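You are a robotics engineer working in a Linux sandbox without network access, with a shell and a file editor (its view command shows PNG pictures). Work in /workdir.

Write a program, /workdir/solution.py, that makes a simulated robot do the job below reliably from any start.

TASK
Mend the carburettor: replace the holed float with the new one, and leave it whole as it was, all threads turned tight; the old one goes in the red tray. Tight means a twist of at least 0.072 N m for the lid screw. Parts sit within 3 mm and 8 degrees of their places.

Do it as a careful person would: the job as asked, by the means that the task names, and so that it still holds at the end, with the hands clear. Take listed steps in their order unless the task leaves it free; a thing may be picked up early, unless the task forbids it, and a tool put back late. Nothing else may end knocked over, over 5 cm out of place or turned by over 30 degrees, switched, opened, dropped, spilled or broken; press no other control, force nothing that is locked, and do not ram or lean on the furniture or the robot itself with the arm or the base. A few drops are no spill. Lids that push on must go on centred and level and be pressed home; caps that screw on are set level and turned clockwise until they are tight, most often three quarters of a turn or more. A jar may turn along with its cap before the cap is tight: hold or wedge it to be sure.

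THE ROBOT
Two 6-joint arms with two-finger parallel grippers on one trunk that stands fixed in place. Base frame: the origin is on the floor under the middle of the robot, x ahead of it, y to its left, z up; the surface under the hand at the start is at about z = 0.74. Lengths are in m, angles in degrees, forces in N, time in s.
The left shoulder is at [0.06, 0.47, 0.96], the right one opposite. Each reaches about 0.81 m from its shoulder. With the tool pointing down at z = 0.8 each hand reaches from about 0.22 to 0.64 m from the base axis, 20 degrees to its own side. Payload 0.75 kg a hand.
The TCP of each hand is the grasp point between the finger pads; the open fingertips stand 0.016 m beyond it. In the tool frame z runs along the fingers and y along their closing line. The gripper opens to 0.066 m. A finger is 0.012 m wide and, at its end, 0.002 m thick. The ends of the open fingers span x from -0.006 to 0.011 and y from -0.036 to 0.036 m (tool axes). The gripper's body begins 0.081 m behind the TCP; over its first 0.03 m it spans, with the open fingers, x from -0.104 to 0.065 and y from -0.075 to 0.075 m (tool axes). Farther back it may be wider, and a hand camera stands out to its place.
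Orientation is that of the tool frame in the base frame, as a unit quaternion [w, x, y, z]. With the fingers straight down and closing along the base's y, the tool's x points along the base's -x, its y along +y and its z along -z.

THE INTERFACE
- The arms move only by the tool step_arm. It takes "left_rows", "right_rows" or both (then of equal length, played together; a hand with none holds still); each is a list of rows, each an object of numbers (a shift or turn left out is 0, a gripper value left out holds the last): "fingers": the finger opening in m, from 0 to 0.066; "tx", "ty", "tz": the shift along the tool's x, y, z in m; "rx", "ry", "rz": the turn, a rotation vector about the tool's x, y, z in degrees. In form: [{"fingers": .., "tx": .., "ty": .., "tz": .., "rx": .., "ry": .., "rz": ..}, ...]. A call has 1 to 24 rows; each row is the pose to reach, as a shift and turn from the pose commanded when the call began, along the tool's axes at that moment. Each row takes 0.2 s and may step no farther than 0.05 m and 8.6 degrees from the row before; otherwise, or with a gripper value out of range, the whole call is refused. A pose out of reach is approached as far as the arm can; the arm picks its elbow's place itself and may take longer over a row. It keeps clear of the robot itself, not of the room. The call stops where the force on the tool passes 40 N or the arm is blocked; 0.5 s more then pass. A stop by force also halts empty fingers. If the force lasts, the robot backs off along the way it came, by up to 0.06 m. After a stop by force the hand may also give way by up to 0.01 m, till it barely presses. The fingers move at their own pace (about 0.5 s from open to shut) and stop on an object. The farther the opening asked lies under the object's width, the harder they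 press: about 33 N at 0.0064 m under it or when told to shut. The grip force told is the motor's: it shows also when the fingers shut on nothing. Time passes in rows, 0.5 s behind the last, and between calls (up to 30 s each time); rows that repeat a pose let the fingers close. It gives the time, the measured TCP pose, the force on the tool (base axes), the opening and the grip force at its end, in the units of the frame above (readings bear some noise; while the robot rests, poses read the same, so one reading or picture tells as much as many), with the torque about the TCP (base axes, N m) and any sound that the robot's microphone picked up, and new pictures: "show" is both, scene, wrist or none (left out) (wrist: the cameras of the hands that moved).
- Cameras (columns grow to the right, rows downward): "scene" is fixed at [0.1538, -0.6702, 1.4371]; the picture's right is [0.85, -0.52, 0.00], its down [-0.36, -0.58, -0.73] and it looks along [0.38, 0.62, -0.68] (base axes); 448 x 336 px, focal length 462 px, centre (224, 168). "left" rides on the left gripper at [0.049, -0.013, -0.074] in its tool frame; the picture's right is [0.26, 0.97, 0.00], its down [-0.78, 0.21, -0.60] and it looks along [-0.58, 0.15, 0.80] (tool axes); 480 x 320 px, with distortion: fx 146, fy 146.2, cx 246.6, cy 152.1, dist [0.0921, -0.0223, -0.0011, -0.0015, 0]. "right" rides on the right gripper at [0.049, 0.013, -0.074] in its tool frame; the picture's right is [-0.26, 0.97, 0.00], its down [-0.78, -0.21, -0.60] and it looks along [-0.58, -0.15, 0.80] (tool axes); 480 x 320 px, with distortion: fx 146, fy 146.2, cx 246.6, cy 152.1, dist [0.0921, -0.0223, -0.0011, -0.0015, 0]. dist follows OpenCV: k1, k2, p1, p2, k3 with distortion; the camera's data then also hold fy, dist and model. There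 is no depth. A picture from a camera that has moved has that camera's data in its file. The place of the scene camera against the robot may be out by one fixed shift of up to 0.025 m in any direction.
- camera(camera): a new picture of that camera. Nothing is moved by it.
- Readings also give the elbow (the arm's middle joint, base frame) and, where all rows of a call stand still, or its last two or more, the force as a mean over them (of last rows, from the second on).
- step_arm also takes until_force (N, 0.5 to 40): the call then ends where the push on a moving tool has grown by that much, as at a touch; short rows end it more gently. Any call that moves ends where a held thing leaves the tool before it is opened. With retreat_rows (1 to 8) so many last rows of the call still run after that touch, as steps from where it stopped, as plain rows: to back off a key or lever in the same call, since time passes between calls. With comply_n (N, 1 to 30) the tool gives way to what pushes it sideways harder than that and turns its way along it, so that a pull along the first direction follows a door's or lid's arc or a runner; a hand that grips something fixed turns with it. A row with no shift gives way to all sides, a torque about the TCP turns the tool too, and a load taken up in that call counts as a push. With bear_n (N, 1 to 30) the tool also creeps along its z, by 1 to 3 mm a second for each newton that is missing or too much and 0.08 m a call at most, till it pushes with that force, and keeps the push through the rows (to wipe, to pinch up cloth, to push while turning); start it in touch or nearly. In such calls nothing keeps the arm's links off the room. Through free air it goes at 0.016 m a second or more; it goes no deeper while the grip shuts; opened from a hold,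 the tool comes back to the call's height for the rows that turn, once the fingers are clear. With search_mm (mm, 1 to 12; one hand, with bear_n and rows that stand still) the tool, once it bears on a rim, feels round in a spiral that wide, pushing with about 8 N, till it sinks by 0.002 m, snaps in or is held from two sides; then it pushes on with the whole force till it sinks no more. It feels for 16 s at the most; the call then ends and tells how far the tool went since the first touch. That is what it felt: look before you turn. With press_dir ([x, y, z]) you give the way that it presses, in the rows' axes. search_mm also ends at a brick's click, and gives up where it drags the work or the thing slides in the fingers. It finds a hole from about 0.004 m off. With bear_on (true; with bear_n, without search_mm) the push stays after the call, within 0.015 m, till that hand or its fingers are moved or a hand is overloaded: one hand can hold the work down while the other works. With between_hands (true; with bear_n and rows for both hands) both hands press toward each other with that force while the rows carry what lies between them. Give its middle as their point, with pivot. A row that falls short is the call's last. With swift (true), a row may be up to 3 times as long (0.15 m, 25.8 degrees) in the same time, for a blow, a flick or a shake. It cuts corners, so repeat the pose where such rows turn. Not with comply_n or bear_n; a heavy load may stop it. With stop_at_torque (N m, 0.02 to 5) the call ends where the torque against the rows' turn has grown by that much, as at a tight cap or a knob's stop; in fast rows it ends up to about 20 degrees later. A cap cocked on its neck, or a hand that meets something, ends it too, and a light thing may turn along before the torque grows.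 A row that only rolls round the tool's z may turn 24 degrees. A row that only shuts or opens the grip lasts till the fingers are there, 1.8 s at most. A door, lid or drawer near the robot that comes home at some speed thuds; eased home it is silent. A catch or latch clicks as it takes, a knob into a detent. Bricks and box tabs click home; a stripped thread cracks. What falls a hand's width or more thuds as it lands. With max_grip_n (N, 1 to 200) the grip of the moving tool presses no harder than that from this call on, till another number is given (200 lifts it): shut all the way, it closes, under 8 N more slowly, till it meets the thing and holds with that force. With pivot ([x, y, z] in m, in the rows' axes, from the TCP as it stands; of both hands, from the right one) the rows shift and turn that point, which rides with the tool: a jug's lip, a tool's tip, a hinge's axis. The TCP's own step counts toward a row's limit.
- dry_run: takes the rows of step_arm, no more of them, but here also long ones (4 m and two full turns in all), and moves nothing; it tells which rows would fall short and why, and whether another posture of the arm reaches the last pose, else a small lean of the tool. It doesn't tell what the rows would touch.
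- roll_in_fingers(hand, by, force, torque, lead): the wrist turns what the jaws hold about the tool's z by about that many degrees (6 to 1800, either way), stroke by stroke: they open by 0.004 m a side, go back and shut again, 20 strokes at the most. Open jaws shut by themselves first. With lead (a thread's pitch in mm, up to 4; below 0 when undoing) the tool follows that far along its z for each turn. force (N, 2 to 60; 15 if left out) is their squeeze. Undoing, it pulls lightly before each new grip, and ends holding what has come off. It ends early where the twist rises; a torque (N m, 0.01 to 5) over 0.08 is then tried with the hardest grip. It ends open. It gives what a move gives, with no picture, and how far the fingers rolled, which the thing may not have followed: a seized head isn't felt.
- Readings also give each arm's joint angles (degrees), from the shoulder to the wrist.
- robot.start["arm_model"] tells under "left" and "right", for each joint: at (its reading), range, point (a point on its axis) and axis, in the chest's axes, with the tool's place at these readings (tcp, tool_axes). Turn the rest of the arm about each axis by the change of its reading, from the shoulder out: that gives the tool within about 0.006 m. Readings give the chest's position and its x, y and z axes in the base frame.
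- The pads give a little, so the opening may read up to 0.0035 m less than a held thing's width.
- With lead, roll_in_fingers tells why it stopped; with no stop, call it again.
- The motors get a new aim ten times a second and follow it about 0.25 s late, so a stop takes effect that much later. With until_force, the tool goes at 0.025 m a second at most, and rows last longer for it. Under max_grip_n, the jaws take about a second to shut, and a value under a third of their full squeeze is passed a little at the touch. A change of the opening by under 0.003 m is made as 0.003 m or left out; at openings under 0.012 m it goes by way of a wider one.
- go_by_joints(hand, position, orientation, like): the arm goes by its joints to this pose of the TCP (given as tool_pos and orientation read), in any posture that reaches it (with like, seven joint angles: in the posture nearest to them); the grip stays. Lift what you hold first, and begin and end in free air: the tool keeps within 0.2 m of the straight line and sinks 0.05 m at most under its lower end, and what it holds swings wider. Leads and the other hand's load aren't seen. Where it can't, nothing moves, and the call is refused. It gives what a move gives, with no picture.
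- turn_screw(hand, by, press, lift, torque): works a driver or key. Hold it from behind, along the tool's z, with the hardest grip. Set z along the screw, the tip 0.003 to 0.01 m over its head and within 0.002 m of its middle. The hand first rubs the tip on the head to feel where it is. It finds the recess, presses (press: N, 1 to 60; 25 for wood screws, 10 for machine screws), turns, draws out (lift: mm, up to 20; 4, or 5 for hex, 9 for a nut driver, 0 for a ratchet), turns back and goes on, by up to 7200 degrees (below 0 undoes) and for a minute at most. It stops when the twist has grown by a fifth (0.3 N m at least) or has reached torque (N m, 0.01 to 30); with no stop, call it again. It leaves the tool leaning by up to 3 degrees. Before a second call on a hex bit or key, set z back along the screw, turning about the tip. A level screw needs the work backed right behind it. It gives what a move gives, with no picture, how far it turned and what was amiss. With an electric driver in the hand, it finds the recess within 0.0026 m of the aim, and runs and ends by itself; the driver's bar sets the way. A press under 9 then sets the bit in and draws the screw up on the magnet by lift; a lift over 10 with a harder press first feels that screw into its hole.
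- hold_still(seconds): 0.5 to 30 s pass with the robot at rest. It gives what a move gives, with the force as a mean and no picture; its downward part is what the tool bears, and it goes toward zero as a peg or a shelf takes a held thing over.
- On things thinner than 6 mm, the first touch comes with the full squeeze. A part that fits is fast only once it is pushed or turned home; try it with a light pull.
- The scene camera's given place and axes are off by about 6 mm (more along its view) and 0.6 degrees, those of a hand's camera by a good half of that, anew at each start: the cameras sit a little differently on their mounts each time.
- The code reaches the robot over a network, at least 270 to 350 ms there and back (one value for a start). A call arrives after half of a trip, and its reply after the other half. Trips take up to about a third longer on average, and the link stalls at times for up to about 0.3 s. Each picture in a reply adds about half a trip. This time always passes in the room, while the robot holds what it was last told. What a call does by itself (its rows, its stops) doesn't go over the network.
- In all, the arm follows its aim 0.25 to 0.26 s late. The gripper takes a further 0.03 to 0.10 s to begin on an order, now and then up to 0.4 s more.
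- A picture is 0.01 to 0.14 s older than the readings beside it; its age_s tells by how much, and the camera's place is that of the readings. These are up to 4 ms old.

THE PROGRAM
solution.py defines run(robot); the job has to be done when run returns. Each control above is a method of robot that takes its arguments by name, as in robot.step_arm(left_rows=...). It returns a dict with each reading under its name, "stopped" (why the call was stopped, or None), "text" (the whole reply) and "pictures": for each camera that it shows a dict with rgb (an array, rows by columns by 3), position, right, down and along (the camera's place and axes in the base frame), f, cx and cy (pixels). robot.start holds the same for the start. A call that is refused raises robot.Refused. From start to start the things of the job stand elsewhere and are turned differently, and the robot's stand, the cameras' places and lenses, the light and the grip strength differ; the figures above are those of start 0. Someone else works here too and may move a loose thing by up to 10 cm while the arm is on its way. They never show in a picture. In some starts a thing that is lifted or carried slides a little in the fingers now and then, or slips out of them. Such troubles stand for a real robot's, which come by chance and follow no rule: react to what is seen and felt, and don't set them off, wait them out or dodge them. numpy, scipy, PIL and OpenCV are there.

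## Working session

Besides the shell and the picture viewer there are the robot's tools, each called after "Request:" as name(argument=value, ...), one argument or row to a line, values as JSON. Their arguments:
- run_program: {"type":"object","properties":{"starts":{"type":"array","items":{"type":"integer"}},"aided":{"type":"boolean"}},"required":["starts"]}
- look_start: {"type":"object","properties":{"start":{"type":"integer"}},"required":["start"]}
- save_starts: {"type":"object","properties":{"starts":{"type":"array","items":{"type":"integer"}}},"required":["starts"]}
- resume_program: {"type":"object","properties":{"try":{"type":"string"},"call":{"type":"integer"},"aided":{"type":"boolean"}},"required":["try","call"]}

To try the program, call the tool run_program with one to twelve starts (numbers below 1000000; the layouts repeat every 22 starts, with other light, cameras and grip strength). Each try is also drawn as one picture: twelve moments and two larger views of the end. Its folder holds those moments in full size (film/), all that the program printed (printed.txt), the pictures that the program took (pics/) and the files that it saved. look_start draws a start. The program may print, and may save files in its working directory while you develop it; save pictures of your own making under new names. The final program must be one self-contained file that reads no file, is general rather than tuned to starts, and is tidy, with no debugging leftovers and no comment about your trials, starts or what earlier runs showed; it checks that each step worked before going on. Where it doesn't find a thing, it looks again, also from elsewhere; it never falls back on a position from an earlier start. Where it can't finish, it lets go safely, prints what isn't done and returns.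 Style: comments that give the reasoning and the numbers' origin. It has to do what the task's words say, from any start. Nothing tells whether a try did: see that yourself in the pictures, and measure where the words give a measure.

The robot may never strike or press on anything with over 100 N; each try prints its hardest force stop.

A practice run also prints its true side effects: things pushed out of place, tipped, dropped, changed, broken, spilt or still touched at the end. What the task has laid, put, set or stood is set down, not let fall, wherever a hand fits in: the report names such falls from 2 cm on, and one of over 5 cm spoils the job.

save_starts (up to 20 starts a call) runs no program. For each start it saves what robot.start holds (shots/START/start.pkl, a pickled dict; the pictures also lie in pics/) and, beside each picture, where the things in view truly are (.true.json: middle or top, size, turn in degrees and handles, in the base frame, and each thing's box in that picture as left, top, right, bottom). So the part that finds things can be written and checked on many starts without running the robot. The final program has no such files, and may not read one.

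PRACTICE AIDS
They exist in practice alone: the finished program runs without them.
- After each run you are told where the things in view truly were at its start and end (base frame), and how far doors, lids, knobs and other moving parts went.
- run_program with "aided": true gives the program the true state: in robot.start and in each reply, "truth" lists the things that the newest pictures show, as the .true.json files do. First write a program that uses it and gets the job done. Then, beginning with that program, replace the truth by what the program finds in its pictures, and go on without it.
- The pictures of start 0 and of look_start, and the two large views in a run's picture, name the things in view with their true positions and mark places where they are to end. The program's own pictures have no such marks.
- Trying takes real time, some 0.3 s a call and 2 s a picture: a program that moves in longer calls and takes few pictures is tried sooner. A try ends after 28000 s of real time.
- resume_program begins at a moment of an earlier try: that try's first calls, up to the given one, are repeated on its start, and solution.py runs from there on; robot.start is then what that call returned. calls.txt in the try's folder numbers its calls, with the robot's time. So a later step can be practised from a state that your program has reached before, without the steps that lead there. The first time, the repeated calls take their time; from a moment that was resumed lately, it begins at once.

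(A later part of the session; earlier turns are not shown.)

```bash
cd /workdir; cat src/e_things.py; cat tools/t30.py
```

```text
# --------------------------------------------------------------------- things

class Thing:
    """A loose thing: its shape, how it is gripped, and where it is."""

    def __init__(self, name, solids, grip_height=0.0, pad=(0, 0, 0), width=0.0, opening=0.0):
        self.name, self.solids = name, solids
        self.grip_height = grip_height * MM  # this point of its axis goes to ...
        self.pad = np.array(pad) * MM        # ... this point between the fingertips
        self.width = width * MM              # of the part that is gripped
        self.opening = opening * MM          # of the fingers on their way down to it
        self.points = np.vstack([solid.points for solid in solids])
        self.foot = -self.points[:, 2].min()  # how far it reaches below its frame
        self.size = np.ptp(self.points, axis=0)
        self.radius = np.linalg.norm(self.points[:, :2], axis=1).max()
        self.pose = None   # where it stands, if that is known
        self.hold = None   # its pose in the tool, while a hand has it
        self.yaw = 0.0     # as last seen, to tell its two alike ends apart
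        self.seated = False   # in its place on the carburettor
        self.dropped = False  # so that it may lie any way up

    def grip_point(self, T):
        return apply(T, (0, 0, self.grip_height))


class Screw(Thing):
    """A lid screw, on the robot's left (side 1) or right (-1) of the chamber."""

    PITCH = 0.7 * MM   # an M4 thread
    TRAVEL = 3.5 * MM  # how far the head rises until the thread lets go

    def __init__(self, side):
        # The fingertips, which are centred at x = 3 mm, come down to 1.7 mm above the head's under face.
        super().__init__("left screw" if side > 0 else "right screw", SCREW, 3.7, (3, 0, 14), 7.7, 14)
        self.side = side
        self.lift = 0.0    # of its head over the lid
        self.zero = None   # the lift that it seemed to have while it was still tight
        self.owed = None   # slow strokes that it still needs to be tight
        self.arm = None    # the one that turns it
        self.in_block = False


class Bench:
    """What is known of the bench and the things on it, and how the hand cameras find it out."""

    CELL = 5 * MM
    EXTENT = 0.36  # things farther from the carburettor belong to another job
    # Points to look at, round the carburettor, when searching.
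    VIEWS = MM * np.array([(0, 0), (20, 130), (30, -150), (-130, 0), (110, 120), (110, -90),
                           (-120, 160), (-100, -200), (40, 240), (60, -260)])

    def __init__(self):
        self.lid = Thing("lid", LID, 17, (2, 0, 11), 22.5, 40)
        self.old_float = Thing("holed float", DULL_FLOAT, 40, (2, 0, 9), 10.2, 25)
        self.new_float = Thing("new float", FLOAT, 40, (2, 0, 9), 10.2, 30)
        self.block = Thing("screw block", BLOCK)
        self.tray = Thing("red tray", TRAY)
        self.screws = [Screw(-1), Screw(1)]
        self.things = [self.lid, self.old_float, self.new_float, self.block, self.tray, *self.screws]
        self.lid.pose, self.old_float.pose = SEAT, FLOAT_SEAT
        for thing in (self.lid, self.old_float, *self.screws):
            thing.seated = True
        xs, ys = np.arange(-0.3, 0.2, self.CELL), np.arange(-0.35, 0.35, self.CELL)
        self.cells = np.stack(np.meshgrid(xs, ys, [0.0], indexing="ij"), -1)[:, :, 0]
        self.bare = np.zeros(self.cells.shape[:2], bool)

    # -- where things are

    def lid_hole(self, screw):
        return SEAT @ shift(y=screw.side * SCREW_Y * MM, z=LID_TOP * MM)

    def block_hole(self, screw):
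        return self.block.pose @ shift(x=screw.side * BLOCK_HOLE * MM, z=BLOCK_TOP * MM)

    def in_tray(self, T):
        return self.tray.pose is not None and TRAY_BOTTOM.lies_under((inverse(self.tray.pose) @ T)[:3, 3])

    def resting(self, thing, T, floor=0.0):
        """A pose raised or lowered until the thing just touches the bench, the base plate, the tray or a `floor`."""
        if thing.width and not floor:
            floor = MM * (TRAY_FLOOR if self.in_tray(T) else PLATE_TOP * BODY[0].lies_under(T[:3, 3]))
        return shift(z=floor - apply(T, thing.points)[:, 2].min()) @ T

    def place_of(self, arm, thing):
        if thing is arm.held:
            return arm.tool() @ thing.hold
        if thing in self.screws and thing.seated:
            return self.lid_hole(thing) @ shift(z=thing.lift)
        if thing in self.screws and thing.in_block and self.block.pose is not None:
            return self.block_hole(thing) @ shift(z=BLOCK_LIFT * MM)
        return thing.pose

    def solids(self, arm, *without):
        """The known things in the frame of an arm's camera."""
        to_camera = inverse(arm.camera())
        places = [(thing, self.place_of(arm, thing)) for thing in self.things if thing not in without]
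        return [(solid, to_camera @ T) for thing, T in places if T is not None for solid in thing.solids]

    def surroundings(self, arm, *without):
        """All that may hide something or stand behind it."""
        to_camera = inverse(arm.camera())
        return self.solids(arm, *without) + [(solid, to_camera) for solid in BODY] + arm.fingers()

    # -- looking

    def locate(self, arm, picture, reaches):
        """Learn the arm's true pose from the carburettor, which is bolted down."""
        if self.lid.seated:
            return arm.locate(picture, BODY + moved(LID, self.lid.pose), self.solids(arm, self.lid), reaches)
        return arm.locate(picture, BODY, self.solids(arm), reaches)

    def look(self, arm):
        """Take a picture, and learn from it where the arm is and where the bench is bare."""
        picture = arm.look()
        picture.located = any(self.locate(arm, picture, reaches).used for reaches in ((4, 3, 2), (9, 6, 4, 3, 2)))
        picture.masks = colour_masks(picture, arm.camera())
        if arm.tool()[2, 3] > 0.13:
            self.map_bare(arm, picture)
        return picture

    def find_carburettor(self, arm):
        """Put the work frame on the blue patch that has the carburettor's outline.

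        The engine's base and the leaflet's drawings are blue too, but fail the outline.
        """
        picture, camera = arm.look(), arm.camera()
        blue = colour_masks(picture, camera)["blue"]
        best, most, origins = None, 40, [arm.origin]
        for plate, length, width in patches(picture, camera, blue, 0.005, gap=9):
            if 0.07 < length < 0.2 and width > 0.04:
                origins.append(arm.origin + (plate[:3, 3] - BODY[0].points.mean(0)) * (1, 1, 0))
        for origin in origins:
            trial = copy.copy(arm)
            trial.origin = origin
            fit = self.locate(trial, picture, (12, 8, 5, 3, 2))
            if fit.used and fit.matched > most:
                best, most = trial, fit.matched
        if best:
            arm.origin, arm.error, arm.doubt = best.origin, best.error, best.doubt
        return best is not None

    def fit_thing(self, arm, picture, thing, guess, reaches):
        """The pose of a thing near a guess and how much outline bears it out; None if it isn't there."""
        # The arm's idea of the bench's height and level is better than what a small outline tells of them.
        spread, needed, share = [0.005, 0.005, 0.15, 8 * MM, 8 * MM, 0.3 * MM], 12, 0.6
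        if thing.dropped:  # with more freedom, wrong poses fit more easily
            spread, needed, share = [0.1, 0.1, 0.3, 5 * MM, 5 * MM, 1.5 * MM], 18, 0.7
        riders = [screw for screw in self.screws if screw.in_block] if thing is self.block else []
        others, to_camera = self.surroundings(arm, thing, *riders), inverse(arm.camera())
        if self.in_tray(guess):
            others = [(TRAY_BOTTOM if solid in TRAY else solid, T) for solid, T in others]

        def place(v):
            return shift(*v[3:]) @ guess @ small_move(v * (1, 1, 1, 0, 0, 0))

        fit = fit_model(picture, thing.solids, lambda v: to_camera @ place(v), spread, others, reaches)
        scene = [(solid, to_camera @ place(fit.values)) for solid in thing.solids] + others
        if fit.matched >= needed and fit.share >= share and colour_share(picture, scene, len(thing.solids)) >= 0.55:
            return place(fit.values), fit.matched * fit.share ** 2
        return None

    def guesses(self, arm, picture, thing):
        """Poses in which a thing might make the patches of its colour."""
        long_way = 90 * (thing.size[1] > thing.size[0] + MM)
        mask = picture.masks[thing.solids[0].colour]
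        for floor, extent in [(0, self.EXTENT)] + [(RIM * MM, 0.04)] * thing.dropped:
            for patch, length, width in patches(picture, arm.camera(), mask, floor + thing.size[2] / 2):
                sizes = np.array([length, width]) / np.sort(thing.size[:2])[::-1]
                if 0.6 < sizes.min() and sizes.max() < 2.2 and np.linalg.norm(patch[:2, 3]) < extent:
                    yaw = thing.yaw + wrap(yaw_of(patch) - long_way - thing.yaw, 180)
                    lying = [turn("z", heading) @ turn("y", 90) @ shift(z=-0.4 * thing.size[2])
                             for heading in range(0, 360, 30)]
                    for T in [turn("z", yaw)] + lying * thing.dropped:
                        yield self.resting(thing, shift(*patch[:3, 3]) @ T, floor)

    def dropped_lid_guesses(self, arm, picture):
        """The poses of the lid that best cover the grey round a speck of brass, which may be its nipple.

        Much on the bench is grey, and the lid may lie right against it.
        """
        # On its side the lid rests on its boss and a straight edge of its flange.
        upright = [turn("z", self.lid.yaw + yaw) for yaw in range(-90, 90, 15)]
        lying = [turn("z", heading) @ turn("y", 121) @ turn("z", roll)
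                 for heading in range(0, 360, 15) for roll in (-32, 0, 32)]
        poses = [self.resting(self.lid, T) for T in upright + lying]
        poses = np.array(poses + [SEAT @ T for T in upright] * (self.in_chamber(arm, picture) is self.lid))
        nipples, camera = poses[:, :3] @ np.r_[NIPPLE.points.mean(0), 1], arm.camera()
        light = picture.rgb.mean(2)
        grey = picture.masks["grey"] & (light > 0.7 * np.median(light[picture.masks["bench"]]))
        best = []
        for ray in picture.rays(brass_specks(picture, grey)) @ camera[:3, :3].T:
            guesses = []
            for T, nipple in zip(poses, nipples):
                T = shift(*camera[:3, 3] + ray * (nipple[2] - camera[2, 3]) / ray[2] - nipple) @ T
                if ray[2] < 0 and np.linalg.norm(T[:2, 3]) < (self.EXTENT if T[2, 3] < 0.04 else 0.025):
                    guesses.append((shape_score(picture, grey, LID[:-1], inverse(camera) @ T), T))
            best += sorted(guesses, key=lambda guess: -guess[0])[:4]
        best = [T for _, T in sorted(best, key=lambda guess: -guess[0])[:16]]
        return [self.resting(self.lid, T) if T[2, 3] < 0.04 else T for T in best]

    def in_chamber(self, arm, picture):
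        """Which thing shows in the chamber's mouth, by its colour against that of the flange; None if it is empty."""
        points = MM * np.array([ring(radius, RIM) for radius in (21, 14, 10, 6)])
        pixels = picture.project(apply(inverse(arm.camera()), points))
        if not picture.shows(pixels).all() or first_hits(picture.rays(pixels[-1]), arm.fingers())[0].max() >= 0:
            return None
        colours = picture.sample(pixels)
        light, yellow = colours.mean(2), -chroma(colours)[..., 1]
        yellower = np.percentile(yellow[1:], 65) - np.median(yellow[0])
        if yellower > 0.11:  # bare metal gives about 0, the tarnished float 0.2, the new one over 0.5
            return self.new_float if yellower > 0.45 else self.old_float
        return self.lid if np.median(light[1:]) > 0.6 * np.median(light[0]) else None

    def spot(self, arm, picture, thing):
        """Find a loose thing: where it was last, or else anywhere in the picture."""
        def fits(guesses, reaches):
            return [fit for fit in (self.fit_thing(arm, picture, thing, T, reaches) for T in guesses) if fit]

        found = []
        if thing.pose is not None and not thing.dropped:
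            found = fits([self.resting(thing, shift(*thing.pose[:3, 3]) @ turn("z", thing.yaw))], (6, 4, 3, 2))
        if thing is self.lid and thing.dropped:
            found = fits(self.dropped_lid_guesses(arm, picture), (6, 4, 3, 2))
        elif thing.dropped and self.in_chamber(arm, picture) is thing:
            found = [(FLOAT_SEAT, 1)]
        elif not found:
            found = fits(self.guesses(arm, picture, thing), (8, 5, 3, 2))
        if found:
            thing.pose = max(found, key=lambda fit: fit[1])[0]
            thing.yaw = yaw_of(thing.pose)
        return bool(found)

    def search(self, arm, thing):
        """Look round the bench for a thing, beginning where it was last; returns whether it was found."""
        def seen_at(point, height):
            arm.travel(arm.view_of(point, height), fingers=None if arm.held else 0.02)
            return self.spot(arm, self.look(arm), thing)

        last = [] if thing.pose is None else [thing.pose[:2, 3]]
        for point in last + list(self.VIEWS):
            # Which way up a thing lies is sure only from close above.
            if seen_at(point, 0.2) and (not thing.dropped or seen_at(thing.pose[:2, 3], 0.15)):
                return True
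        thing.pose = None
        return False

    def fit_hold(self, arm, picture):
        """Measure how the held thing sits in the fingers. The pads leave it free to slide and to tip between them."""
        thing = arm.held
        about = shift(*thing.pad)
        # Tipping and sliding along the line of sight look much alike, so it counts
        # as upright as it was picked up unless that leaves the outline unexplained.
        stages = [(0.015, (3, 2, 2)), (0.3, (8, 5, 3, 2, 2))]
        others, needed = self.surroundings(arm, thing), 15
        if thing is self.lid:
            stages, needed = [(tipping, (6,) + reaches) for tipping, reaches in stages], 30

        def hold(v):
            return about @ small_move(v) @ inverse(about) @ thing.hold

        for tipping, reaches in stages:
            spread = [0.003, tipping, 0.12 if thing is self.lid else 0.01, 2 * MM, 0.3 * MM, 1.2 * MM]
            fit = fit_model(picture, thing.solids, lambda v: inverse(arm.mount) @ hold(v), spread, others, reaches, 2.0)
            if fit.matched >= needed and fit.share >= 0.6:
                thing.hold = hold(fit.values)
                return True
        return False

    def spot_lid(self, arm):
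        """Measure how the lid lies on the chamber, to about a degree; returns whether it lies flat."""
        picture, lid, fits = arm.look(), self.lid, []
        spread = [0.05, 0.05, 0.15, 1.5 * MM, 1.5 * MM, 2 * MM]
        lid.seated, last = False, lid.pose
        for yaw in (0, -12, 12, -24, 24, -36, 36):
            trial, lid.pose = copy.copy(arm), SEAT @ turn("z", yaw)
            if self.locate(trial, picture, (6, 4, 3, 2)).used:
                seen = inverse(trial.camera()) @ lid.pose
                fit = fit_model(picture, LID, lambda v: seen @ small_move(v), spread,
                                self.surroundings(trial, lid), (7, 4, 3, 2, 2))
                fits.append((fit.share * (fit.matched >= 25), turn("z", yaw) @ small_move(fit.values), trial))
                if fits[-1][0] > 0.9:
                    break
        share, off, trial = max(fits, key=lambda fit: fit[0], default=(0, None, None))
        lid.seated, lid.pose = True, last
        if share < 0.6:
            return False
        arm.error, arm.doubt = trial.error, trial.doubt
        flat = tilt_of(off) < 3 and np.linalg.norm(off[:3, 3]) < 2 * MM
        lid.pose = SEAT @ (turn("z", yaw_of(off)) if flat else off)
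        return flat

    def head_lift(self, arm, picture, hole):
        """How far a screw's head stands over the mouth of a hole; None if there is no head."""
        poses = [hole @ shift(x=x, z=z) for x in MM * np.arange(-1.5, 1.6, 0.3) for z in MM * np.arange(-3, 9, 0.2)]
        T = match_screw(picture, arm.camera(), poses, 0.0)
        return None if T is None else T[2, 3] - hole[2, 3]

    def spot_screw(self, arm, picture, screw):
        """Find a parked screw within 6 mm of where it should stand; returns whether it is there."""
        for reach in (6 * MM, 1 * MM):
            steps = np.linspace(-reach, reach, 15)
            T = match_screw(picture, arm.camera(), [shift(x, y) @ screw.pose for x in steps for y in steps],
                            MM * (BLOCK_LIFT if screw.in_block else SHANK))
            if T is None:
                return False
            screw.pose = T
        return True

    def fit_screw_hold(self, arm, picture):
        """Measure where along the pads the held screw sits. It is too small for its tipping to show."""
        screw = arm.held
        holds = [shift(x=x) @ screw.hold for x in MM * np.arange(-4, 4.1, 0.2)]
        hold = match_screw(picture, arm.mount, holds, SHANK * MM)
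        screw.hold = screw.hold if hold is None else hold

    # -- free room

    def map_bare(self, arm, picture):
        """Note which cells of the bench show nothing but bench."""
        points = apply(inverse(arm.camera()), self.cells.reshape(-1, 3))
        pixels = picture.project(points)
        seen = np.flatnonzero(picture.shows(pixels) & (points[:, 2] > 0.1) & (np.linalg.norm(points, axis=1) < 0.45))
        solids = self.surroundings(arm)
        for margin in ((5, 5), (5, -5), (-5, 5), (-5, -5), (0, 0)):  # known things' edges blur into the bench
            seen = seen[first_hits(picture.rays(pixels[seen] + margin), solids)[0] < 0]
        # The screwdriver's shaft mirrors the bench's colour, but shows as a thin line.
        light = picture.rgb.mean(2).astype(np.uint8)
        line = np.abs(np.log((cv2.GaussianBlur(light, (3, 3), 0) + 10.0) / (cv2.medianBlur(light, 15) + 10.0))) > 0.2
        plain = cv2.erode((picture.masks["bench"] & ~line).astype(np.uint8), np.ones((3, 3), np.uint8))
        columns, rows = pixels[seen].round().astype(int).T
        self.bare.flat[seen] = plain[rows, columns]

    def room(self, moving):
        """For each cell, the distance to the nearest thing other than `moving`, or to what hasn't been seen."""
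        room = cv2.distanceTransform(np.pad(self.bare, 1).astype(np.uint8), cv2.DIST_L2, 5)[1:-1, 1:-1] * self.CELL
        for thing in self.things:
            if thing is not moving and thing.pose is not None:
                beyond = np.abs(apply(inverse(thing.pose), self.cells)[..., :2]) - thing.size[:2] / 2
                room = np.minimum(room, np.linalg.norm(np.maximum(beyond, 0), axis=-1))
        return room

    def free_spot(self, thing, arms, lean=0.0, hand=(0.0, 0.0, 0.0)):
        """A free place for a thing, as easy as may be for the given arms to reach.

        The first arm sets it down, leaning outward by `lean`, with its gripper's body `hand` away from the place.
        """
        room, needed = self.room(thing), max(thing.radius, 0.025) + 0.01
        near, hand_near = (np.linalg.norm(self.cells + way - BODY[0].points.mean(0), axis=-1) for way in (0, hand))
        # The hand needs more room beside the carburettor, which is taller than the fingers are long.
        cost = 0.3 * near + 3 * np.maximum(0.14 - np.minimum(near, hand_near), 0) - np.minimum(room, needed + 0.025)
        cost += sum(3 * np.maximum(arm.distance(self.cells) - UPRIGHT_REACH + 0.02, 0) for arm in arms)
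        # Nearer than this, the leaning hand would come in line with the forearm, where the wrist cannot steer.
        cost += 9 * np.maximum(0.3 + 0.0085 * lean - arms[0].distance(self.cells), 0)
        cost[(room < needed) | (self.cells[..., 0] > 0.04)] = np.inf  # the leaflet stands behind
        if np.isinf(cost.min()):
            return None
        return shift(*self.cells.reshape(-1, 3)[np.argmin(cost)]) @ shift(z=thing.foot)
import glob,sys,cv2,numpy as np
rows=[]
for d in sorted(glob.glob(f'runs/{sys.argv[1]}_*')):
    fs=sorted(glob.glob(d+'/pics/*.png'),key=lambda f:int(f.split('/')[-1].split('_')[0])); n=np.array([int(f.split('/')[-1].split('_')[0]) for f in fs])
    import json
    ys=[json.load(open(f[:-3]+'json'))['position'][1] for f in fs]
    k=len(fs)-1; hand=fs[k].split('_')[-1]
    while fs[k].split('_')[-1]==hand and abs(ys[k]-ys[-1])<.04: k-=1
    ims=[]
    for f in (fs[k],fs[-1]):
        im=cv2.imread(f); c=im[70:150,200:290]; c=cv2.resize(c,None,fx=2.7,fy=2.7,interpolation=cv2.INTER_CUBIC)
        cv2.putText(c,d.split('_')[-1]+' '+f.split('/')[-1][:-4],(3,14),0,.45,(0,255,255),1); ims.append(c)
    rows.append(np.hstack(ims))
while len(rows)%3: rows.append(rows[0]*0)
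cv2.imwrite('view/a.png',np.vstack([np.hstack(rows[i:i+3]) for i in range(0,len(rows),3)]))
```

```bash
cd /workdir; cat src/d_arm.py; ls runs/103_start152/pics | grep png | tr '\n' ' '; echo; ls runs/103_start151/pics | grep png | tr '\n' ' '
```

```text
# ----------------------------------------------------------------------- arms

DOWN = pose(np.diag([-1.0, 1.0, -1.0]))  # fingers down, closing along y, camera on the robot's side
OPEN = 0.066
MOST_ROWS = 24
BENCH_HEIGHT = 0.74
CRUISE = 0.165  # height of the TCP at which a held float clears the carburettor (0.1 m) by 15 mm
WELL_BENT = 35  # degrees; the straighter the elbow is than this, the more the tool's height wanders
UPRIGHT_REACH = 0.58  # from the shoulder, with the fingers straight down


class Failure(Exception):
    """A step of the job that could not be done."""


class Mishap(Failure):
    """Something that a fresh look and another attempt may put right."""


def hand_pose(point, yaw, lean=0.0, pad=(0.0, 0.0, 0.0)):
    """The tool with its `pad` at a point, and its fingers leaning toward `yaw` about their closing line."""
    return shift(*point) @ turn("z", yaw) @ turn("y", -lean) @ DOWN @ shift(*-np.asarray(pad))


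class Arm:
    """One arm: its kinematics, what its readings are off by, and its joints' friction.

    All poses given to it and by it are true poses of the tool in the work frame.
    """

    JOINTS = [0, 1, 3, 4, 5, 6]  # the third of the seven listed joints is fixed
    # These two were fitted to the joints' readings in free moves.
    DEAD_BAND = np.array([0.31, 0.76, 0.38, 0.1, 0.1, 0.3])  # degrees by which its aim must lead a joint to move it
    SAG = 4.0  # degrees that the shoulder hangs lower for each metre of reach
    STRETCH = np.array([0, 1.1, -2.1, 0, 1, 0])  # joint turns that just lengthen the arm, whose two links are alike
    # What the readings are off by: six joint offsets (degrees), a shift, and a
    # small turn and shift of the tool that holds only nearby.
    NEARBY = np.array([np.radians(0.2)] * 3 + [0.5 * MM] * 3)
    DOUBT = np.r_[1.0, 1.0, 1.0, 2.5, 2.5, 2.5, 25 * MM, 25 * MM, 12 * MM, NEARBY]

    def __init__(self, robot, hand):
        self.robot, self.hand = robot, hand
        model = robot.start["arm_model"][hand]
        chest = pose(np.array(robot.start["chest axes"], float).T, robot.start["chest position"])
        self.axes = unit(np.array(model["axis"])[self.JOINTS] @ chest[:3, :3].T)
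        self.pivots = apply(chest, np.array(model["point"])[self.JOINTS])
        self.zero = np.array(model["at"])[self.JOINTS]
        self.limits = np.array(model["range"])[self.JOINTS]
        u, _, vt = np.linalg.svd(np.array(model["tool_axes"]).T)
        self.rest = chest @ pose(u @ vt, model["tcp"])
        self.origin = np.array([0.0, 0.0, BENCH_HEIGHT])  # of the work frame, in the base frame
        self.error = np.zeros(15)
        self.doubt = np.diag(self.DOUBT ** 2)
        self.droop = np.zeros(6)  # how far the joints rest from their aims, beyond friction and SAG
        self.side = 1 if hand == "left" else -1
        self.held = None
        self.read = None
        self.take(robot.start)
        self.command = self.aim(self.joints, np.zeros(6))  # the pose from which the robot counts the next rows
        self.mount = inverse(self.read) @ Picture(robot.start["pictures"][hand]).read

    # -- kinematics

    def forward(self, joints):
        """Tool pose in the base frame, and its turn and shift (tool axes) per degree of each joint."""
        turns = Rotation.from_rotvec(self.axes * np.radians(joints - self.zero)[:, None]).as_matrix()
        T, axes, pivots = np.eye(4), [], []
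        for rot, axis, pivot in zip(turns, self.axes, self.pivots):
            axes.append(T[:3, :3] @ axis)
            pivots.append(apply(T, pivot))
            T = T @ pose(rot, pivot - rot @ pivot)
        T = T @ self.rest
        slopes = np.c_[axes @ T[:3, :3], np.cross(axes, T[:3, 3] - pivots) @ T[:3, :3]]
        return T, np.radians(slopes.T)

    def solve(self, T, joints):
        """Joints for a tool pose in the base frame, from a guess; None if there are none."""
        weight = np.array([0.2] * 3 + [1.0] * 3)
        for _ in range(40):
            here, slopes = self.forward(joints)
            miss, slopes = as_six(inverse(here) @ T) * weight, slopes * weight[:, None]
            if np.linalg.norm(miss) < 2e-5:
                return joints
            step = np.linalg.solve(slopes.T @ slopes + 1e-9 * np.eye(6), slopes.T @ miss)
            joints = joints + step * min(1.0, 20 / np.abs(step).max())
            joints[2] = max(joints[2], self.limits[2, 0])  # the elbow stays bent upward
        return None

    def offset(self, points):
        """Level way from the shoulder to points in the work frame."""
        return np.asarray(points)[..., :2] + (self.origin - self.error[6:9] - self.pivots[0])[:2]

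    def distance(self, points):
        return np.linalg.norm(self.offset(points), axis=-1)

    def bearing(self, point):
        x, y = self.offset(point)
        return float(np.degrees(np.arctan2(y, x)))

    def roll(self, T):
        """How far the hand at a pose is turned from the line of the arm."""
        return wrap(self.bearing(T[:3, 3]) - yaw_of(T @ DOWN))

    def posture(self, target):
        """Joints for a target, or None unless they are well within their ranges."""
        goal = shift(*(self.origin - self.error[6:9])) @ target
        # The left arm counts its first and last joints the other way round.
        waist, roll = np.sign(self.axes[0, 2]) * np.array([self.bearing(target[:3, 3]), self.roll(target)])
        joints = self.solve(goal, np.array([waist, 40, 60, 0, 80, roll]))
        if joints is None:
            return None
        joints = joints - self.error[:6]
        low, high = self.limits[:, 0] + 4, self.limits[:, 1] - 4
        # A far reach is shared between straightening the elbow and leaning the hand.
        low[2] = max(WELL_BENT - 0.6 * tilt_of(target @ DOWN), 29)
        return joints if np.all((joints > low) & (joints < high)) else None

    def elbow(self, target):
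        """How far the elbow is bent at a target; zero if that is out of reach."""
        joints = self.posture(target)
        return 0.0 if joints is None else joints[2]

    def tip(self, T):
        """Where the foot of the held thing, or else the middle of the fingertips, is with the tool at T."""
        return apply(T @ self.held.hold, (0, 0, -self.held.foot)) if self.held else apply(T, FINGERTIPS)

    def leant(self, target, degrees, swing=0.0):
        """The target, leant about its tip away from the shoulder, or `swing` degrees beside that way."""
        about = shift(*self.tip(target)) @ turn("z", self.bearing(self.tip(target)) + swing)
        return about @ turn("y", -degrees) @ inverse(about) @ target

    def within_reach(self, target):
        """The target, leant outward just as far as the arm needs."""
        lean = next((lean for lean in range(0, 46, 3) if self.posture(self.leant(target, lean)) is not None), None)
        if lean is None:
            raise Mishap(f"the {self.hand} hand cannot reach that far")
        for less in (1.5, 0.8, 0.4, 0.2):
            if lean and self.posture(self.leant(target, lean - less)) is not None:
                lean -= less
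        return self.leant(target, lean)

    def above(self, target, height):
        """The pose at a height on the best way down to a target.

        Going straight down, the heavy joints hardly move, so they stick and slip and the
        tool ends 2 mm off. If the hand straightens up meanwhile, by a degree in 6 mm,
        they all slide steadily, and it ends within about half a millimetre.
        """
        return shift(z=height) @ self.leant(target, min(height / 0.0055, 7), 25 * self.side)

    def view_of(self, point, height, swing=0.0):
        """The steepest pose, with the TCP at a height, from which the camera sees a point on the bench."""
        for lean in range(0, 49, 3):
            rot = (turn("z", self.bearing(point)) @ turn("y", -lean) @ turn("z", swing) @ DOWN)[:3, :3]
            # The picture is clear from 12 degrees behind the tool's axis to the fingertips, 30 degrees ahead of it.
            ray, camera = rot @ (-np.tan(np.radians(10)), 0, 1), rot @ self.mount[:3, 3]
            view = pose(rot, np.r_[point[:2], 0] + ray * (height + camera[2]) / ray[2] - camera)
            if self.elbow(view) > WELL_BENT:
                return view
        return self.within_reach(view)

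    # -- readings

    def take(self, reply):
        before = self.read
        w, x, y, z = reply[self.hand + "_orientation"]
        self.read = pose(Rotation.from_quat([x, y, z, w]).as_matrix(), reply[self.hand + "_tool_pos"])
        self.joints = np.array(reply[self.hand + "_joint angles"], float)[self.JOINTS]
        self.opening = reply[self.hand + "_gripper_width"]
        self.grip = reply[self.hand + "_grasp_force"]
        self.force = np.array(reply[self.hand + "_ft_force"])
        if before is not None:
            # The part of the error that holds only nearby fades over some 6 cm or 60 degrees.
            way = inverse(before) @ self.read
            kept = np.exp(-np.linalg.norm(way[:3, 3]) / 0.06 - angle_of(way) / 60 - 0.05)
            fade = np.r_[np.ones(9), np.full(6, kept)]
            self.error = self.error * fade
            self.doubt = self.doubt * np.outer(fade, fade) + np.diag((1 - fade ** 2) * self.DOUBT ** 2)

    def tool(self, error=None):
        """Where the tool truly is."""
        error = self.error if error is None else error
        bend = self.forward(self.joints + error[:6])[0] @ inverse(self.forward(self.joints)[0])
        return shift(*(error[6:9] - self.origin)) @ bend @ self.read @ small_move(error[9:])

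    def camera(self):
        return self.tool() @ self.mount

    def fingers(self):
        """The fingers as solids in the camera's frame."""
        return [(solid, inverse(self.mount) @ shift(y=side * self.opening / 2))
                for side, solids in FINGERS.items() for solid in solids]

    def look(self):
        data = self.robot.camera(camera=self.hand)["pictures"][self.hand]
        return Picture(data)

    def locate(self, picture, solids, others=(), reaches=(4, 3, 2)):
        """Learn the tool's true pose from a picture of solids that stand in the work frame."""
        tool = self.tool()
        slopes = np.array([as_six(inverse(tool) @ self.tool(self.error + 1e-6 * e)) / 1e-6
                           for e in np.eye(15)]).T
        fit = fit_model(picture, solids, lambda v: inverse(tool @ small_move(v) @ self.mount),
                        slopes @ self.doubt @ slopes.T, self.fingers() + list(others), reaches)
        fit.used = fit.matched >= 25 and fit.share >= 0.6
        if fit.used:
            self.doubt = np.linalg.inv(np.linalg.inv(self.doubt) + slopes.T @ fit.information @ slopes)
            self.error = self.error + self.doubt @ slopes.T @ (fit.pull + fit.information @ fit.values)
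        return fit

    # -- moves

    def play(self, rows, **options):
        """Every move goes through here, so that a slip is noticed at once."""
        reply = self.robot.step_arm(**{self.hand + "_rows": rows}, **options)
        self.take(reply)
        if reply["stopped"]:
            self.command = self.aim(self.joints, np.zeros(6))
        if self.held and self.opening < 3 * MM:  # nothing is held by a part so thin
            thing, self.held = self.held, None
            thing.dropped = True
            raise Mishap(f"the {thing.name} slipped out of the fingers")
        return reply

    def set_fingers(self, opening):
        self.play([{"fingers": float(opening)}] * 2)

    def aim(self, joints, lead):
        """The pose that has to be commanded to hold these joints with their aims ahead by `lead`."""
        reach = np.linalg.norm((self.forward(joints)[0][:3, 3] - self.pivots[0])[:2])
        aims = joints + lead + self.droop - self.SAG * reach * np.eye(6)[1]
        return self.read @ inverse(self.forward(self.joints)[0]) @ self.forward(aims)[0]

    def lead(self):
        """How far each joint's aim is ahead of it now."""
        way = as_six(inverse(self.aim(self.joints, 0)) @ self.command)
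        return np.clip(np.linalg.solve(self.forward(self.joints)[1], way), -8, 8)

    def drive(self, path, leads, fingers=None, swift=False):
        """Play joint changes `path`, with each joint's aim led by `leads`; a lead of None keeps the last aim."""
        before, aims = self.command, [self.command]
        for change, lead in zip(path, leads):
            last = aims[-1]
            way = np.zeros(6) if lead is None else as_six(inverse(last) @ self.aim(self.joints + change, lead))
            # A row may step by 0.05 m and 0.15 radians, or by three times as much if it is swift.
            count = 1 + int(max(np.linalg.norm(way[3:]) / 0.048, np.linalg.norm(way[:3]) / 0.146) / (3 if swift else 1))
            aims += [last @ small_move(way * (k + 1) / count) for k in range(count)]
        aims, rows = aims[1:MOST_ROWS + 1], []
        self.command = aims[-1]
        for aim in aims:
            six = as_six(inverse(before) @ aim)
            six[:3] = np.degrees(six[:3])
            rows.append(dict(zip(("rx", "ry", "rz", "tx", "ty", "tz"), six.tolist())))
            if fingers is not None:
                rows[-1]["fingers"] = float(fingers)
        try:
            return self.play(rows, swift=swift)
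        except self.robot.Refused as refusal:
            self.command = before
            raise Mishap(f"a move was refused ({refusal})") from refusal

    def learn(self, before, leads):
        """Put down to droop whatever a free move ended off by, beyond what friction explains."""
        lead, gone = self.lead(), self.joints - before
        # The robot's aims stray by a millimetre or two along the arm, anew in each move, so that part counts little.
        # It shows in the wrist, which has hardly any friction.
        stray = self.STRETCH * (lead[4] - leads[4])
        expected = np.where(gone * np.sign(leads) > 0.25, leads, np.clip(lead - stray, -self.DEAD_BAND, self.DEAD_BAND))
        self.droop = self.droop + 0.5 * (lead - stray - expected) + 0.15 * stray

    def move(self, target, fingers=None, pace=0.025, touching=False):
        """Go straight to a pose, `pace` metres a row at most, with the joints' friction taken up."""
        here = self.tool()
        way = as_six(inverse(here) @ target)
        length = max(np.linalg.norm(way[3:]) / pace, np.degrees(np.linalg.norm(way[:3])) / 6.5)
        if length > 18:
            reply = self.move(here @ small_move(way / 2), fingers, pace)
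            return reply if reply["stopped"] else self.move(target, fingers, pace, touching)
        # The last rows are short, or the arm would slide on past its aim.
        steps = np.r_[np.ones(int(np.ceil(length))), 0.5, 0.2]
        first = self.joints + self.error[:6]
        start, joints = self.forward(first)[0], [first]
        for share in np.cumsum(steps) / steps.sum():
            joints.append(self.solve(start @ small_move(way * share), joints[-1]))
            if joints[-1] is None or np.abs(np.clip(joints[-1], *self.limits.T) - joints[-1]).max() > 2:
                raise Mishap(f"the {self.hand} hand cannot reach that far")
        path = np.array(joints) - first
        pushes = np.diff(path, axis=0) / (steps / steps.sum())[:, None]
        leads = self.DEAD_BAND * np.clip(pushes / 0.05, -1, 1)
        before = self.joints
        reply = self.drive(path, np.vstack([leads[:1], leads]), fingers)
        if not touching and not reply["stopped"] and self.joints[2] > 24:  # a straighter elbow misses by chance
            self.learn(before, leads[-1])
        return reply

    def relax(self):
        """Stop pressing on what the tool has come down on."""
        self.drive([np.zeros(6)] * 2, [self.lead() / 2, np.zeros(6)])

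    def travel(self, target, fingers=None):
        """Go to a pose: over the top of everything on the bench, unless it is straight up or down."""
        here = self.tool()
        ends = [here, target] if np.linalg.norm((target - here)[:2, 3]) > 0.012 else []
        if abs(self.roll(target) - self.roll(here)) > 150:  # the wrist may have to go the long way round
            ends = [here, hand_pose(here[:2, 3], self.bearing(here[:3, 3])), target]
        stops = [self.within_reach(shift(z=CRUISE - T[2, 3]) @ T) for T in ends if T[2, 3] < CRUISE - 0.01]
        for stop in stops + [target]:
            if self.move(stop, fingers)["stopped"]:
                raise Mishap(f"the {self.hand} arm met something on its way")

    def miss(self, target):
        """Turn and shift from the tool to a target, in the tool's axes."""
        return as_six(inverse(self.tool()) @ target)

    def change_to(self, target):
        """What the joints have to turn by to reach a nearby pose."""
        first = self.joints + self.error[:6]
        joints = self.solve(self.forward(first)[0] @ inverse(self.tool()) @ target, first)
        if joints is None:
            raise Mishap(f"the {self.hand} hand cannot reach that far")
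        return joints - first

    def swivel(self, rest, point, degrees, fingers, pace):
        """Set the fingers, then turn about the upright through the tool's `point`, and end with the tips pressed down.

        `rest` is the pose at which they touch. The wrist alone steers, leaning by
        a degree or so, since the other joints cannot be moved by so little.
        """
        first, here = self.joints + self.error[:6], self.tool()
        base = here @ inverse(self.forward(first)[0])

        def state(change):
            T = base @ self.forward(first + change)[0]
            return np.r_[apply(T, point)[:2] / MM, yaw_of(T @ inverse(here))]

        start, end = state(np.zeros(6)), np.r_[apply(rest, point)[:2] / MM, degrees]
        # Near the end of its reach the elbow wanders beyond its dead band, and then has to come back.
        homing = self.change_to(rest) * (1, 1, 1, 0, 0, 0)
        slip = homing * (0, 1, 1, 0, 0, 0) * (1 - self.DEAD_BAND[2] / max(abs(homing[2]), self.DEAD_BAND[2]))
        path = [np.zeros(6)]
        count = max(int(np.ceil(abs(degrees) / pace)), 2)
        for goal in np.linspace(start, end, count + 1)[1:]:
            change = path[-1] + slip / count
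            for _ in range(3):
                now = state(change)
                slopes = np.array([(state(change + 0.01 * e) - now) / 0.01 for e in np.eye(6)[3:]]).T
                change[3:] += np.linalg.solve(slopes, goal - now)
            path.append(change)
        # Shoulder and elbow press with some 3 N. Open tips would drag the hand about, so they are eased meanwhile.
        down = self.forward(first)[1][5] * (0, 1, 1, 0, 0, 0)
        friction = self.DEAD_BAND * np.sign(down)
        pressed = homing - slip + friction + 0.6 * down / abs(down[1])
        turning = homing - slip - 0.3 * friction if fingers else pressed
        wrist = [self.DEAD_BAND * np.clip(step / 0.05, -1, 1) for step in np.diff(path, axis=0)]
        # The first row does not move, so it lasts until the fingers are there.
        leads = [None] + [turning + lead for lead in wrist] + [pressed + wrist[-1]] * (2 if fingers else 1)
        path += path[-1:] * (len(leads) - len(path))
        return self.drive(path, leads, fingers, swift=pace > 8)
000_left.png 000_right.png 000_scene.png 005_right.png 007_right.png 010_right.png 011_right.png 013_right.png 018_right.png 022_right.png 024_right.png 027_right.png 029_right.png 033_right.png 035_right.png 041_right.png 046_right.png 051_right.png 094_right.png 135_right.png 138_right.png 149_left.png 151_left.png 153_left.png 154_left.png 156_left.png 160_left.png 163_left.png 168_left.png 172_left.png 176_left.png 181_left.png 217_left.png 249_left.png 251_left.png 259_left.png 261_left.png 270_left.png 272_left.png 280_left.png 283_left.png 291_left.png 294_left.png 296_left.png 303_left.png 308_right.png 310_right.png 319_right.png 321_right.png 329_right.png 334_right.png 336_right.png 344_right.png 346_right.png 354_right.png 360_left.png 362_left.png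 366_left.png 369_left.png 373_left.png 375_left.png 379_left.png 381_left.png 385_left.png 387_left.png 
000_left.png 000_right.png 000_scene.png 005_right.png 007_right.png 010_right.png 011_right.png 013_right.png 016_right.png 020_right.png 023_right.png 025_right.png 028_right.png 032_right.png 034_right.png 039_right.png 044_right.png 049_right.png 089_right.png 126_right.png 130_right.png 140_left.png 142_left.png 144_left.png 145_left.png 148_left.png 151_left.png 154_left.png 159_left.png 163_left.png 168_left.png 172_left.png 206_left.png 241_left.png 243_left.png 251_left.png 253_left.png 262_left.png 264_left.png 272_left.png 275_left.png 283_left.png 285_left.png 291_left.png 295_left.png 297_left.png 305_left.png 308_left.png 316_left.png 320_left.png 322_left.png 331_left.png 333_left.png 340_left.png 345_left.png 347_left.png 349_left.png 355_left.png 358_left.png 369_left.png 374_right.png 376_right.png 378_right.png 382_right.png 385_right.png 391_right.png 394_right.png 402_right.png 405_right.png 412_right.png 415_right.png 426_right.png 429_right.png 440_right.png 443_right.png 451_right.png 454_right.png 463_right.png 466_right.png 478_right.png 481_right.png 490_right.png 493_right.png 503_right.png 506_right.png 515_right.png 518_right.png 528_right.png 531_right.png 541_right.png 544_right.png 555_right.png 559_right.png 561_right.png 
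```

View /workdir/runs/103_start152/film.png

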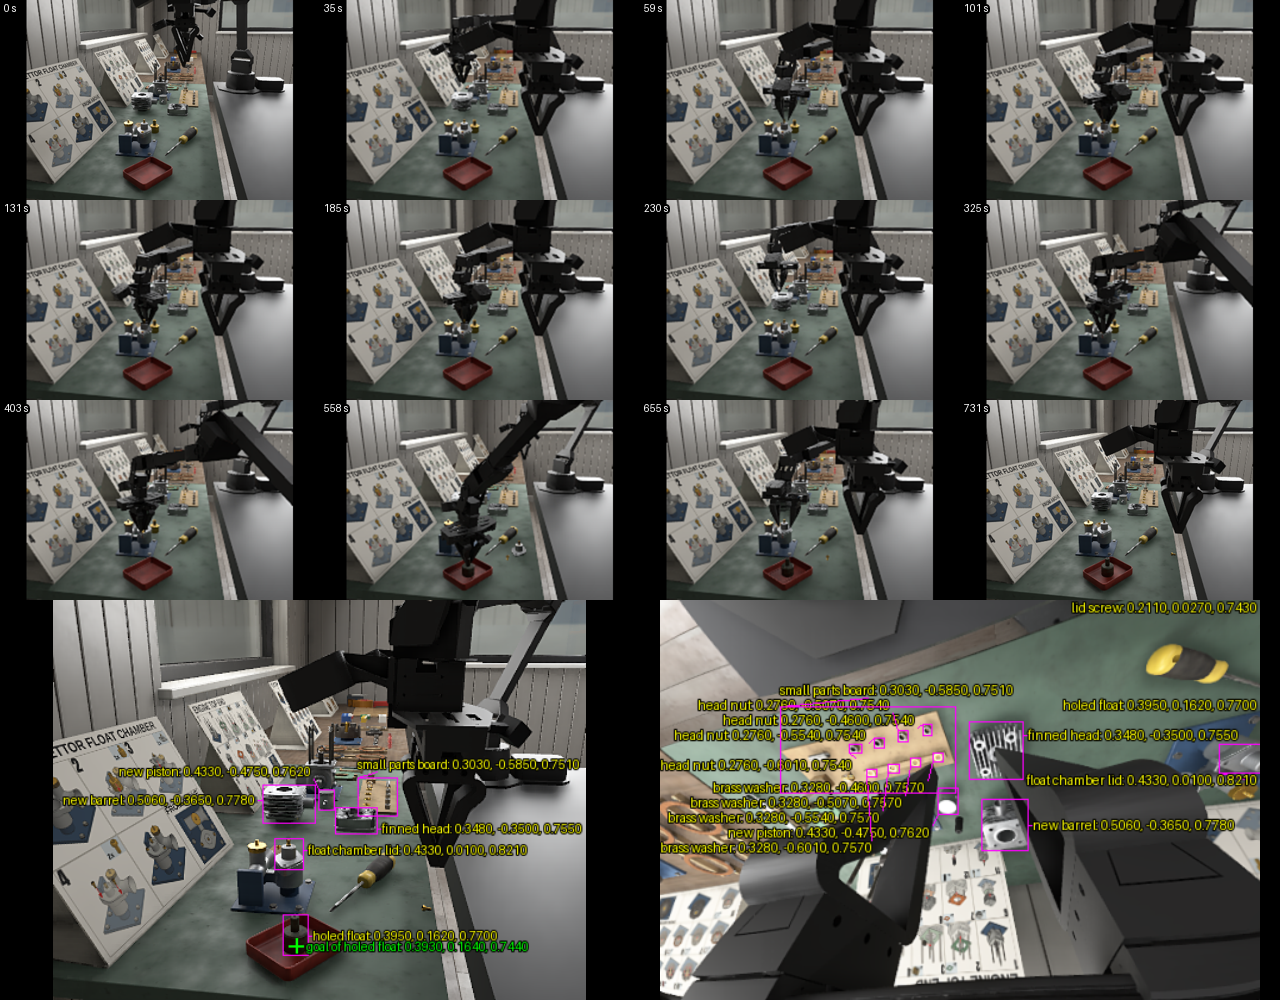

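```bash
cd /workdir; P=runs/103_start152/pics; ./py tools/z2.py 150 20 350 180 2 $P/249_left.png $P/251_left.png $P/259_left.png $P/360_left.png $P/362_left.png $P/366_left.png $P/369_left.png $P/373_left.png $P/375_left.png; cp view/a.png view/b.png; P=runs/103_start151/pics; ./py tools/z2.py 190 60 310 170 2.6 $P/376_right.png $P/378_right.png $P/382_right.png $P/385_right.png $P/391_right.png $P/394_right.png $P/405_right.png $P/415_right.png $P/429_right.png $P/443_right.png $P/454_right.png $P/466_right.png $P/481_right.png $P/493_right.png $P/506_right.png $P/544_right.png; cat tools/z2.py
```

```text
import sys,cv2,numpy as np
# usage: z2.py x0 y0 x1 y1 scale files...
x0,y0,x1,y1,s=map(int,sys.argv[1:6]); ims=[]
for f in sys.argv[6:]:
    im=cv2.imread(f)[y0:y1,x0:x1]; im=cv2.resize(im,None,fx=s,fy=s,interpolation=cv2.INTER_CUBIC)
    cv2.putText(im,f[-24:],(4,14),0,.45,(0,255,255),1); ims.append(im)
n=min(len(ims),max(1,1500//ims[0].shape[1]))
while len(ims)%n: ims.append(ims[0]*0)
cv2.imwrite('/workdir/view/a.png',np.vstack([np.hstack(ims[i:i+n]) for i in range(0,len(ims),n)]))Traceback (most recent call last):
  File "/workdir/tools/z2.py", line 3, in <module>
    x0,y0,x1,y1,s=map(int,sys.argv[1:6]); ims=[]
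    ^^^^^^^^^^^^^
ValueError: invalid literal for int() with base 10: '2.6'
```

View /workdir/view/b.png

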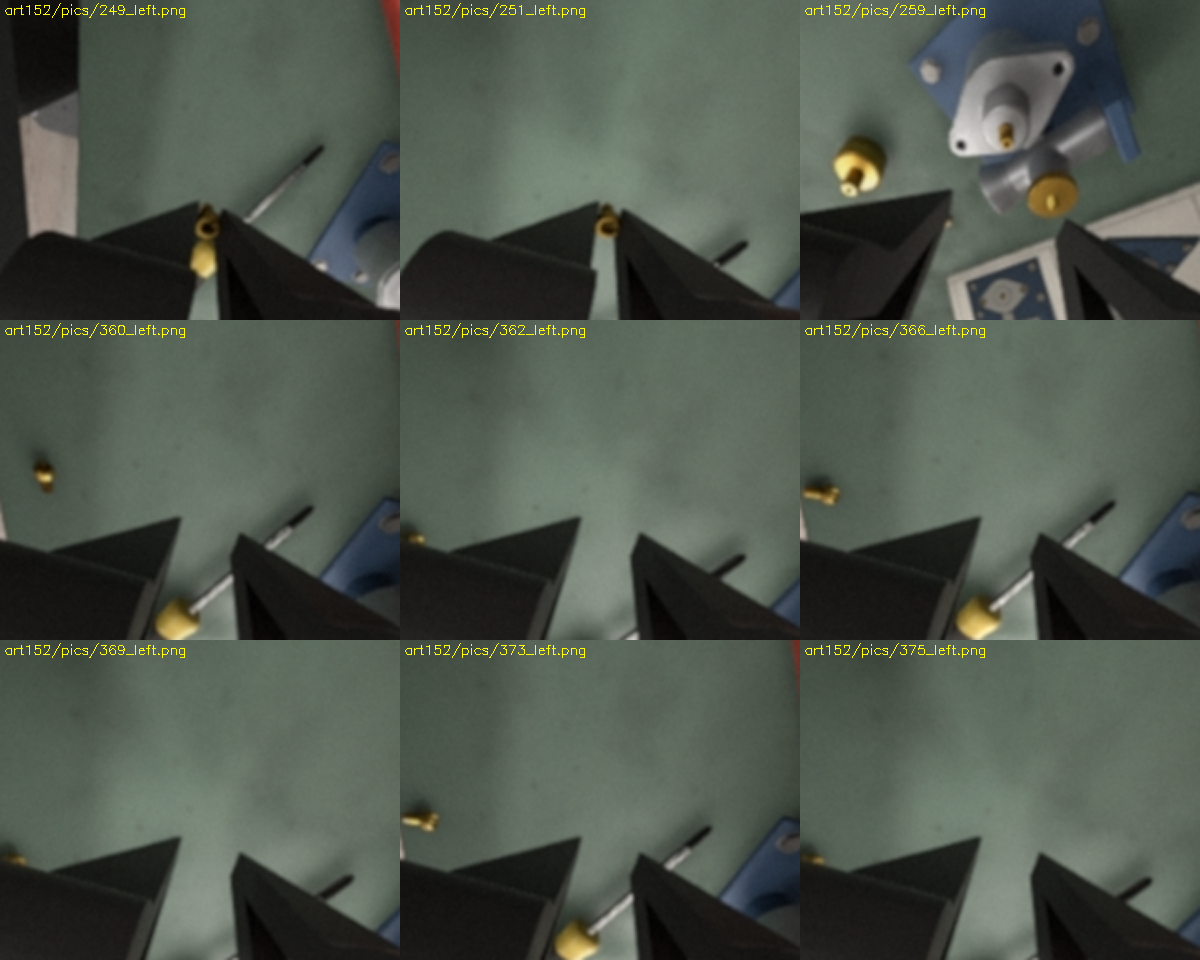

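View /workdir/view/a.png

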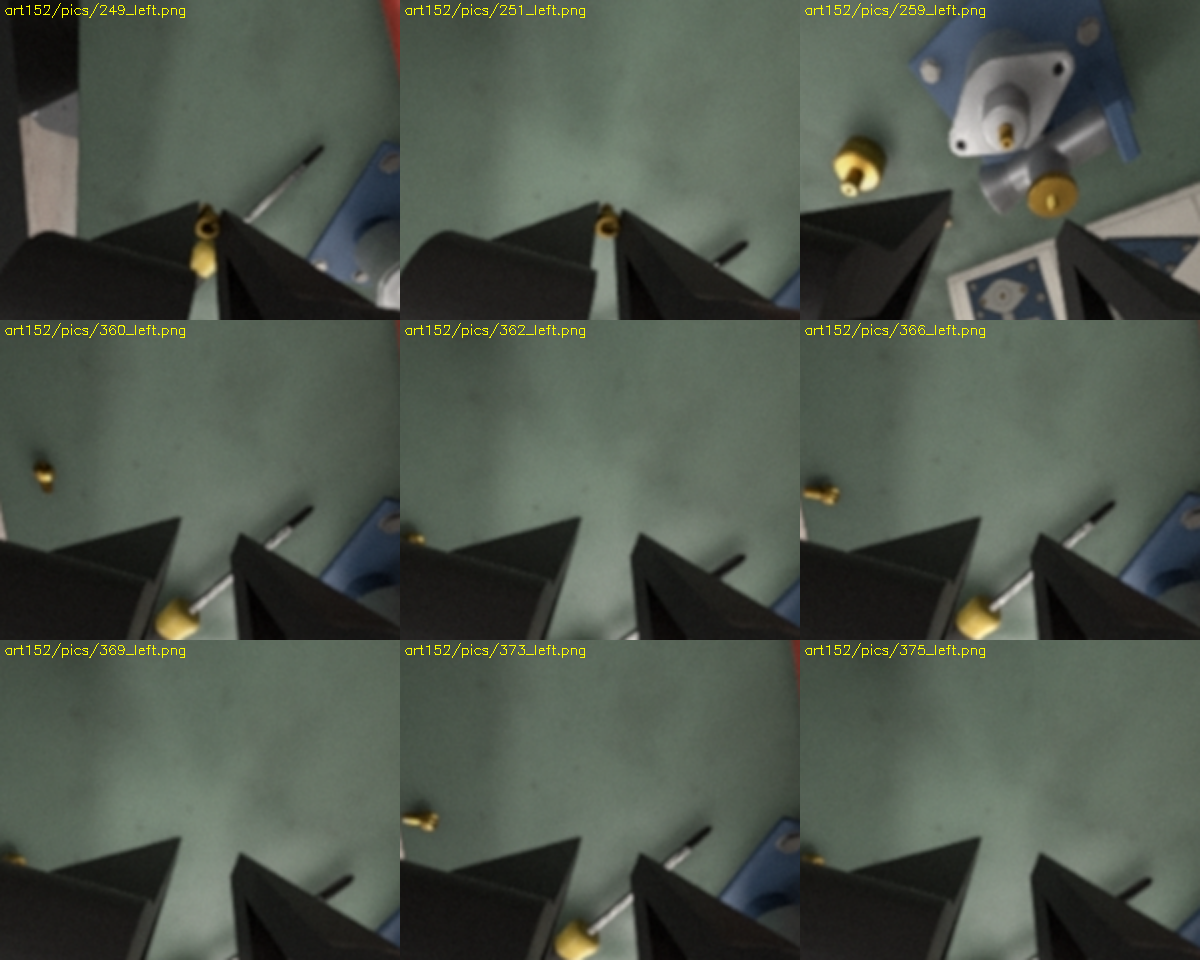

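```bash
cd /workdir; ls runs/103_start152/film; P=runs/103_start152/pics; ./py tools/z2.py 0 0 480 200 1 $P/259_left.png $P/270_left.png $P/272_left.png $P/280_left.png $P/291_left.png $P/303_left.png $P/329_right.png $P/334_right.png $P/336_right.png $P/344_right.png $P/354_right.png $P/360_left.png; cp view/a.png view/b.png; P=runs/103_start151/pics; ./py tools/z2.py 185 60 305 160 3 $P/376_right.png $P/378_right.png $P/382_right.png $P/385_right.png $P/391_right.png $P/394_right.png $P/405_right.png $P/415_right.png $P/429_right.png $P/443_right.png $P/454_right.png $P/466_right.png $P/481_right.png $P/493_right.png $P/506_right.png $P/544_right.png
```

```text
00_0s.png
01_35s.png
02_59s.png
03_101s.png
04_131s.png
05_185s.png
06_230s.png
07_325s.png
08_403s.png
09_558s.png
10_655s.png
11_731s.png
```

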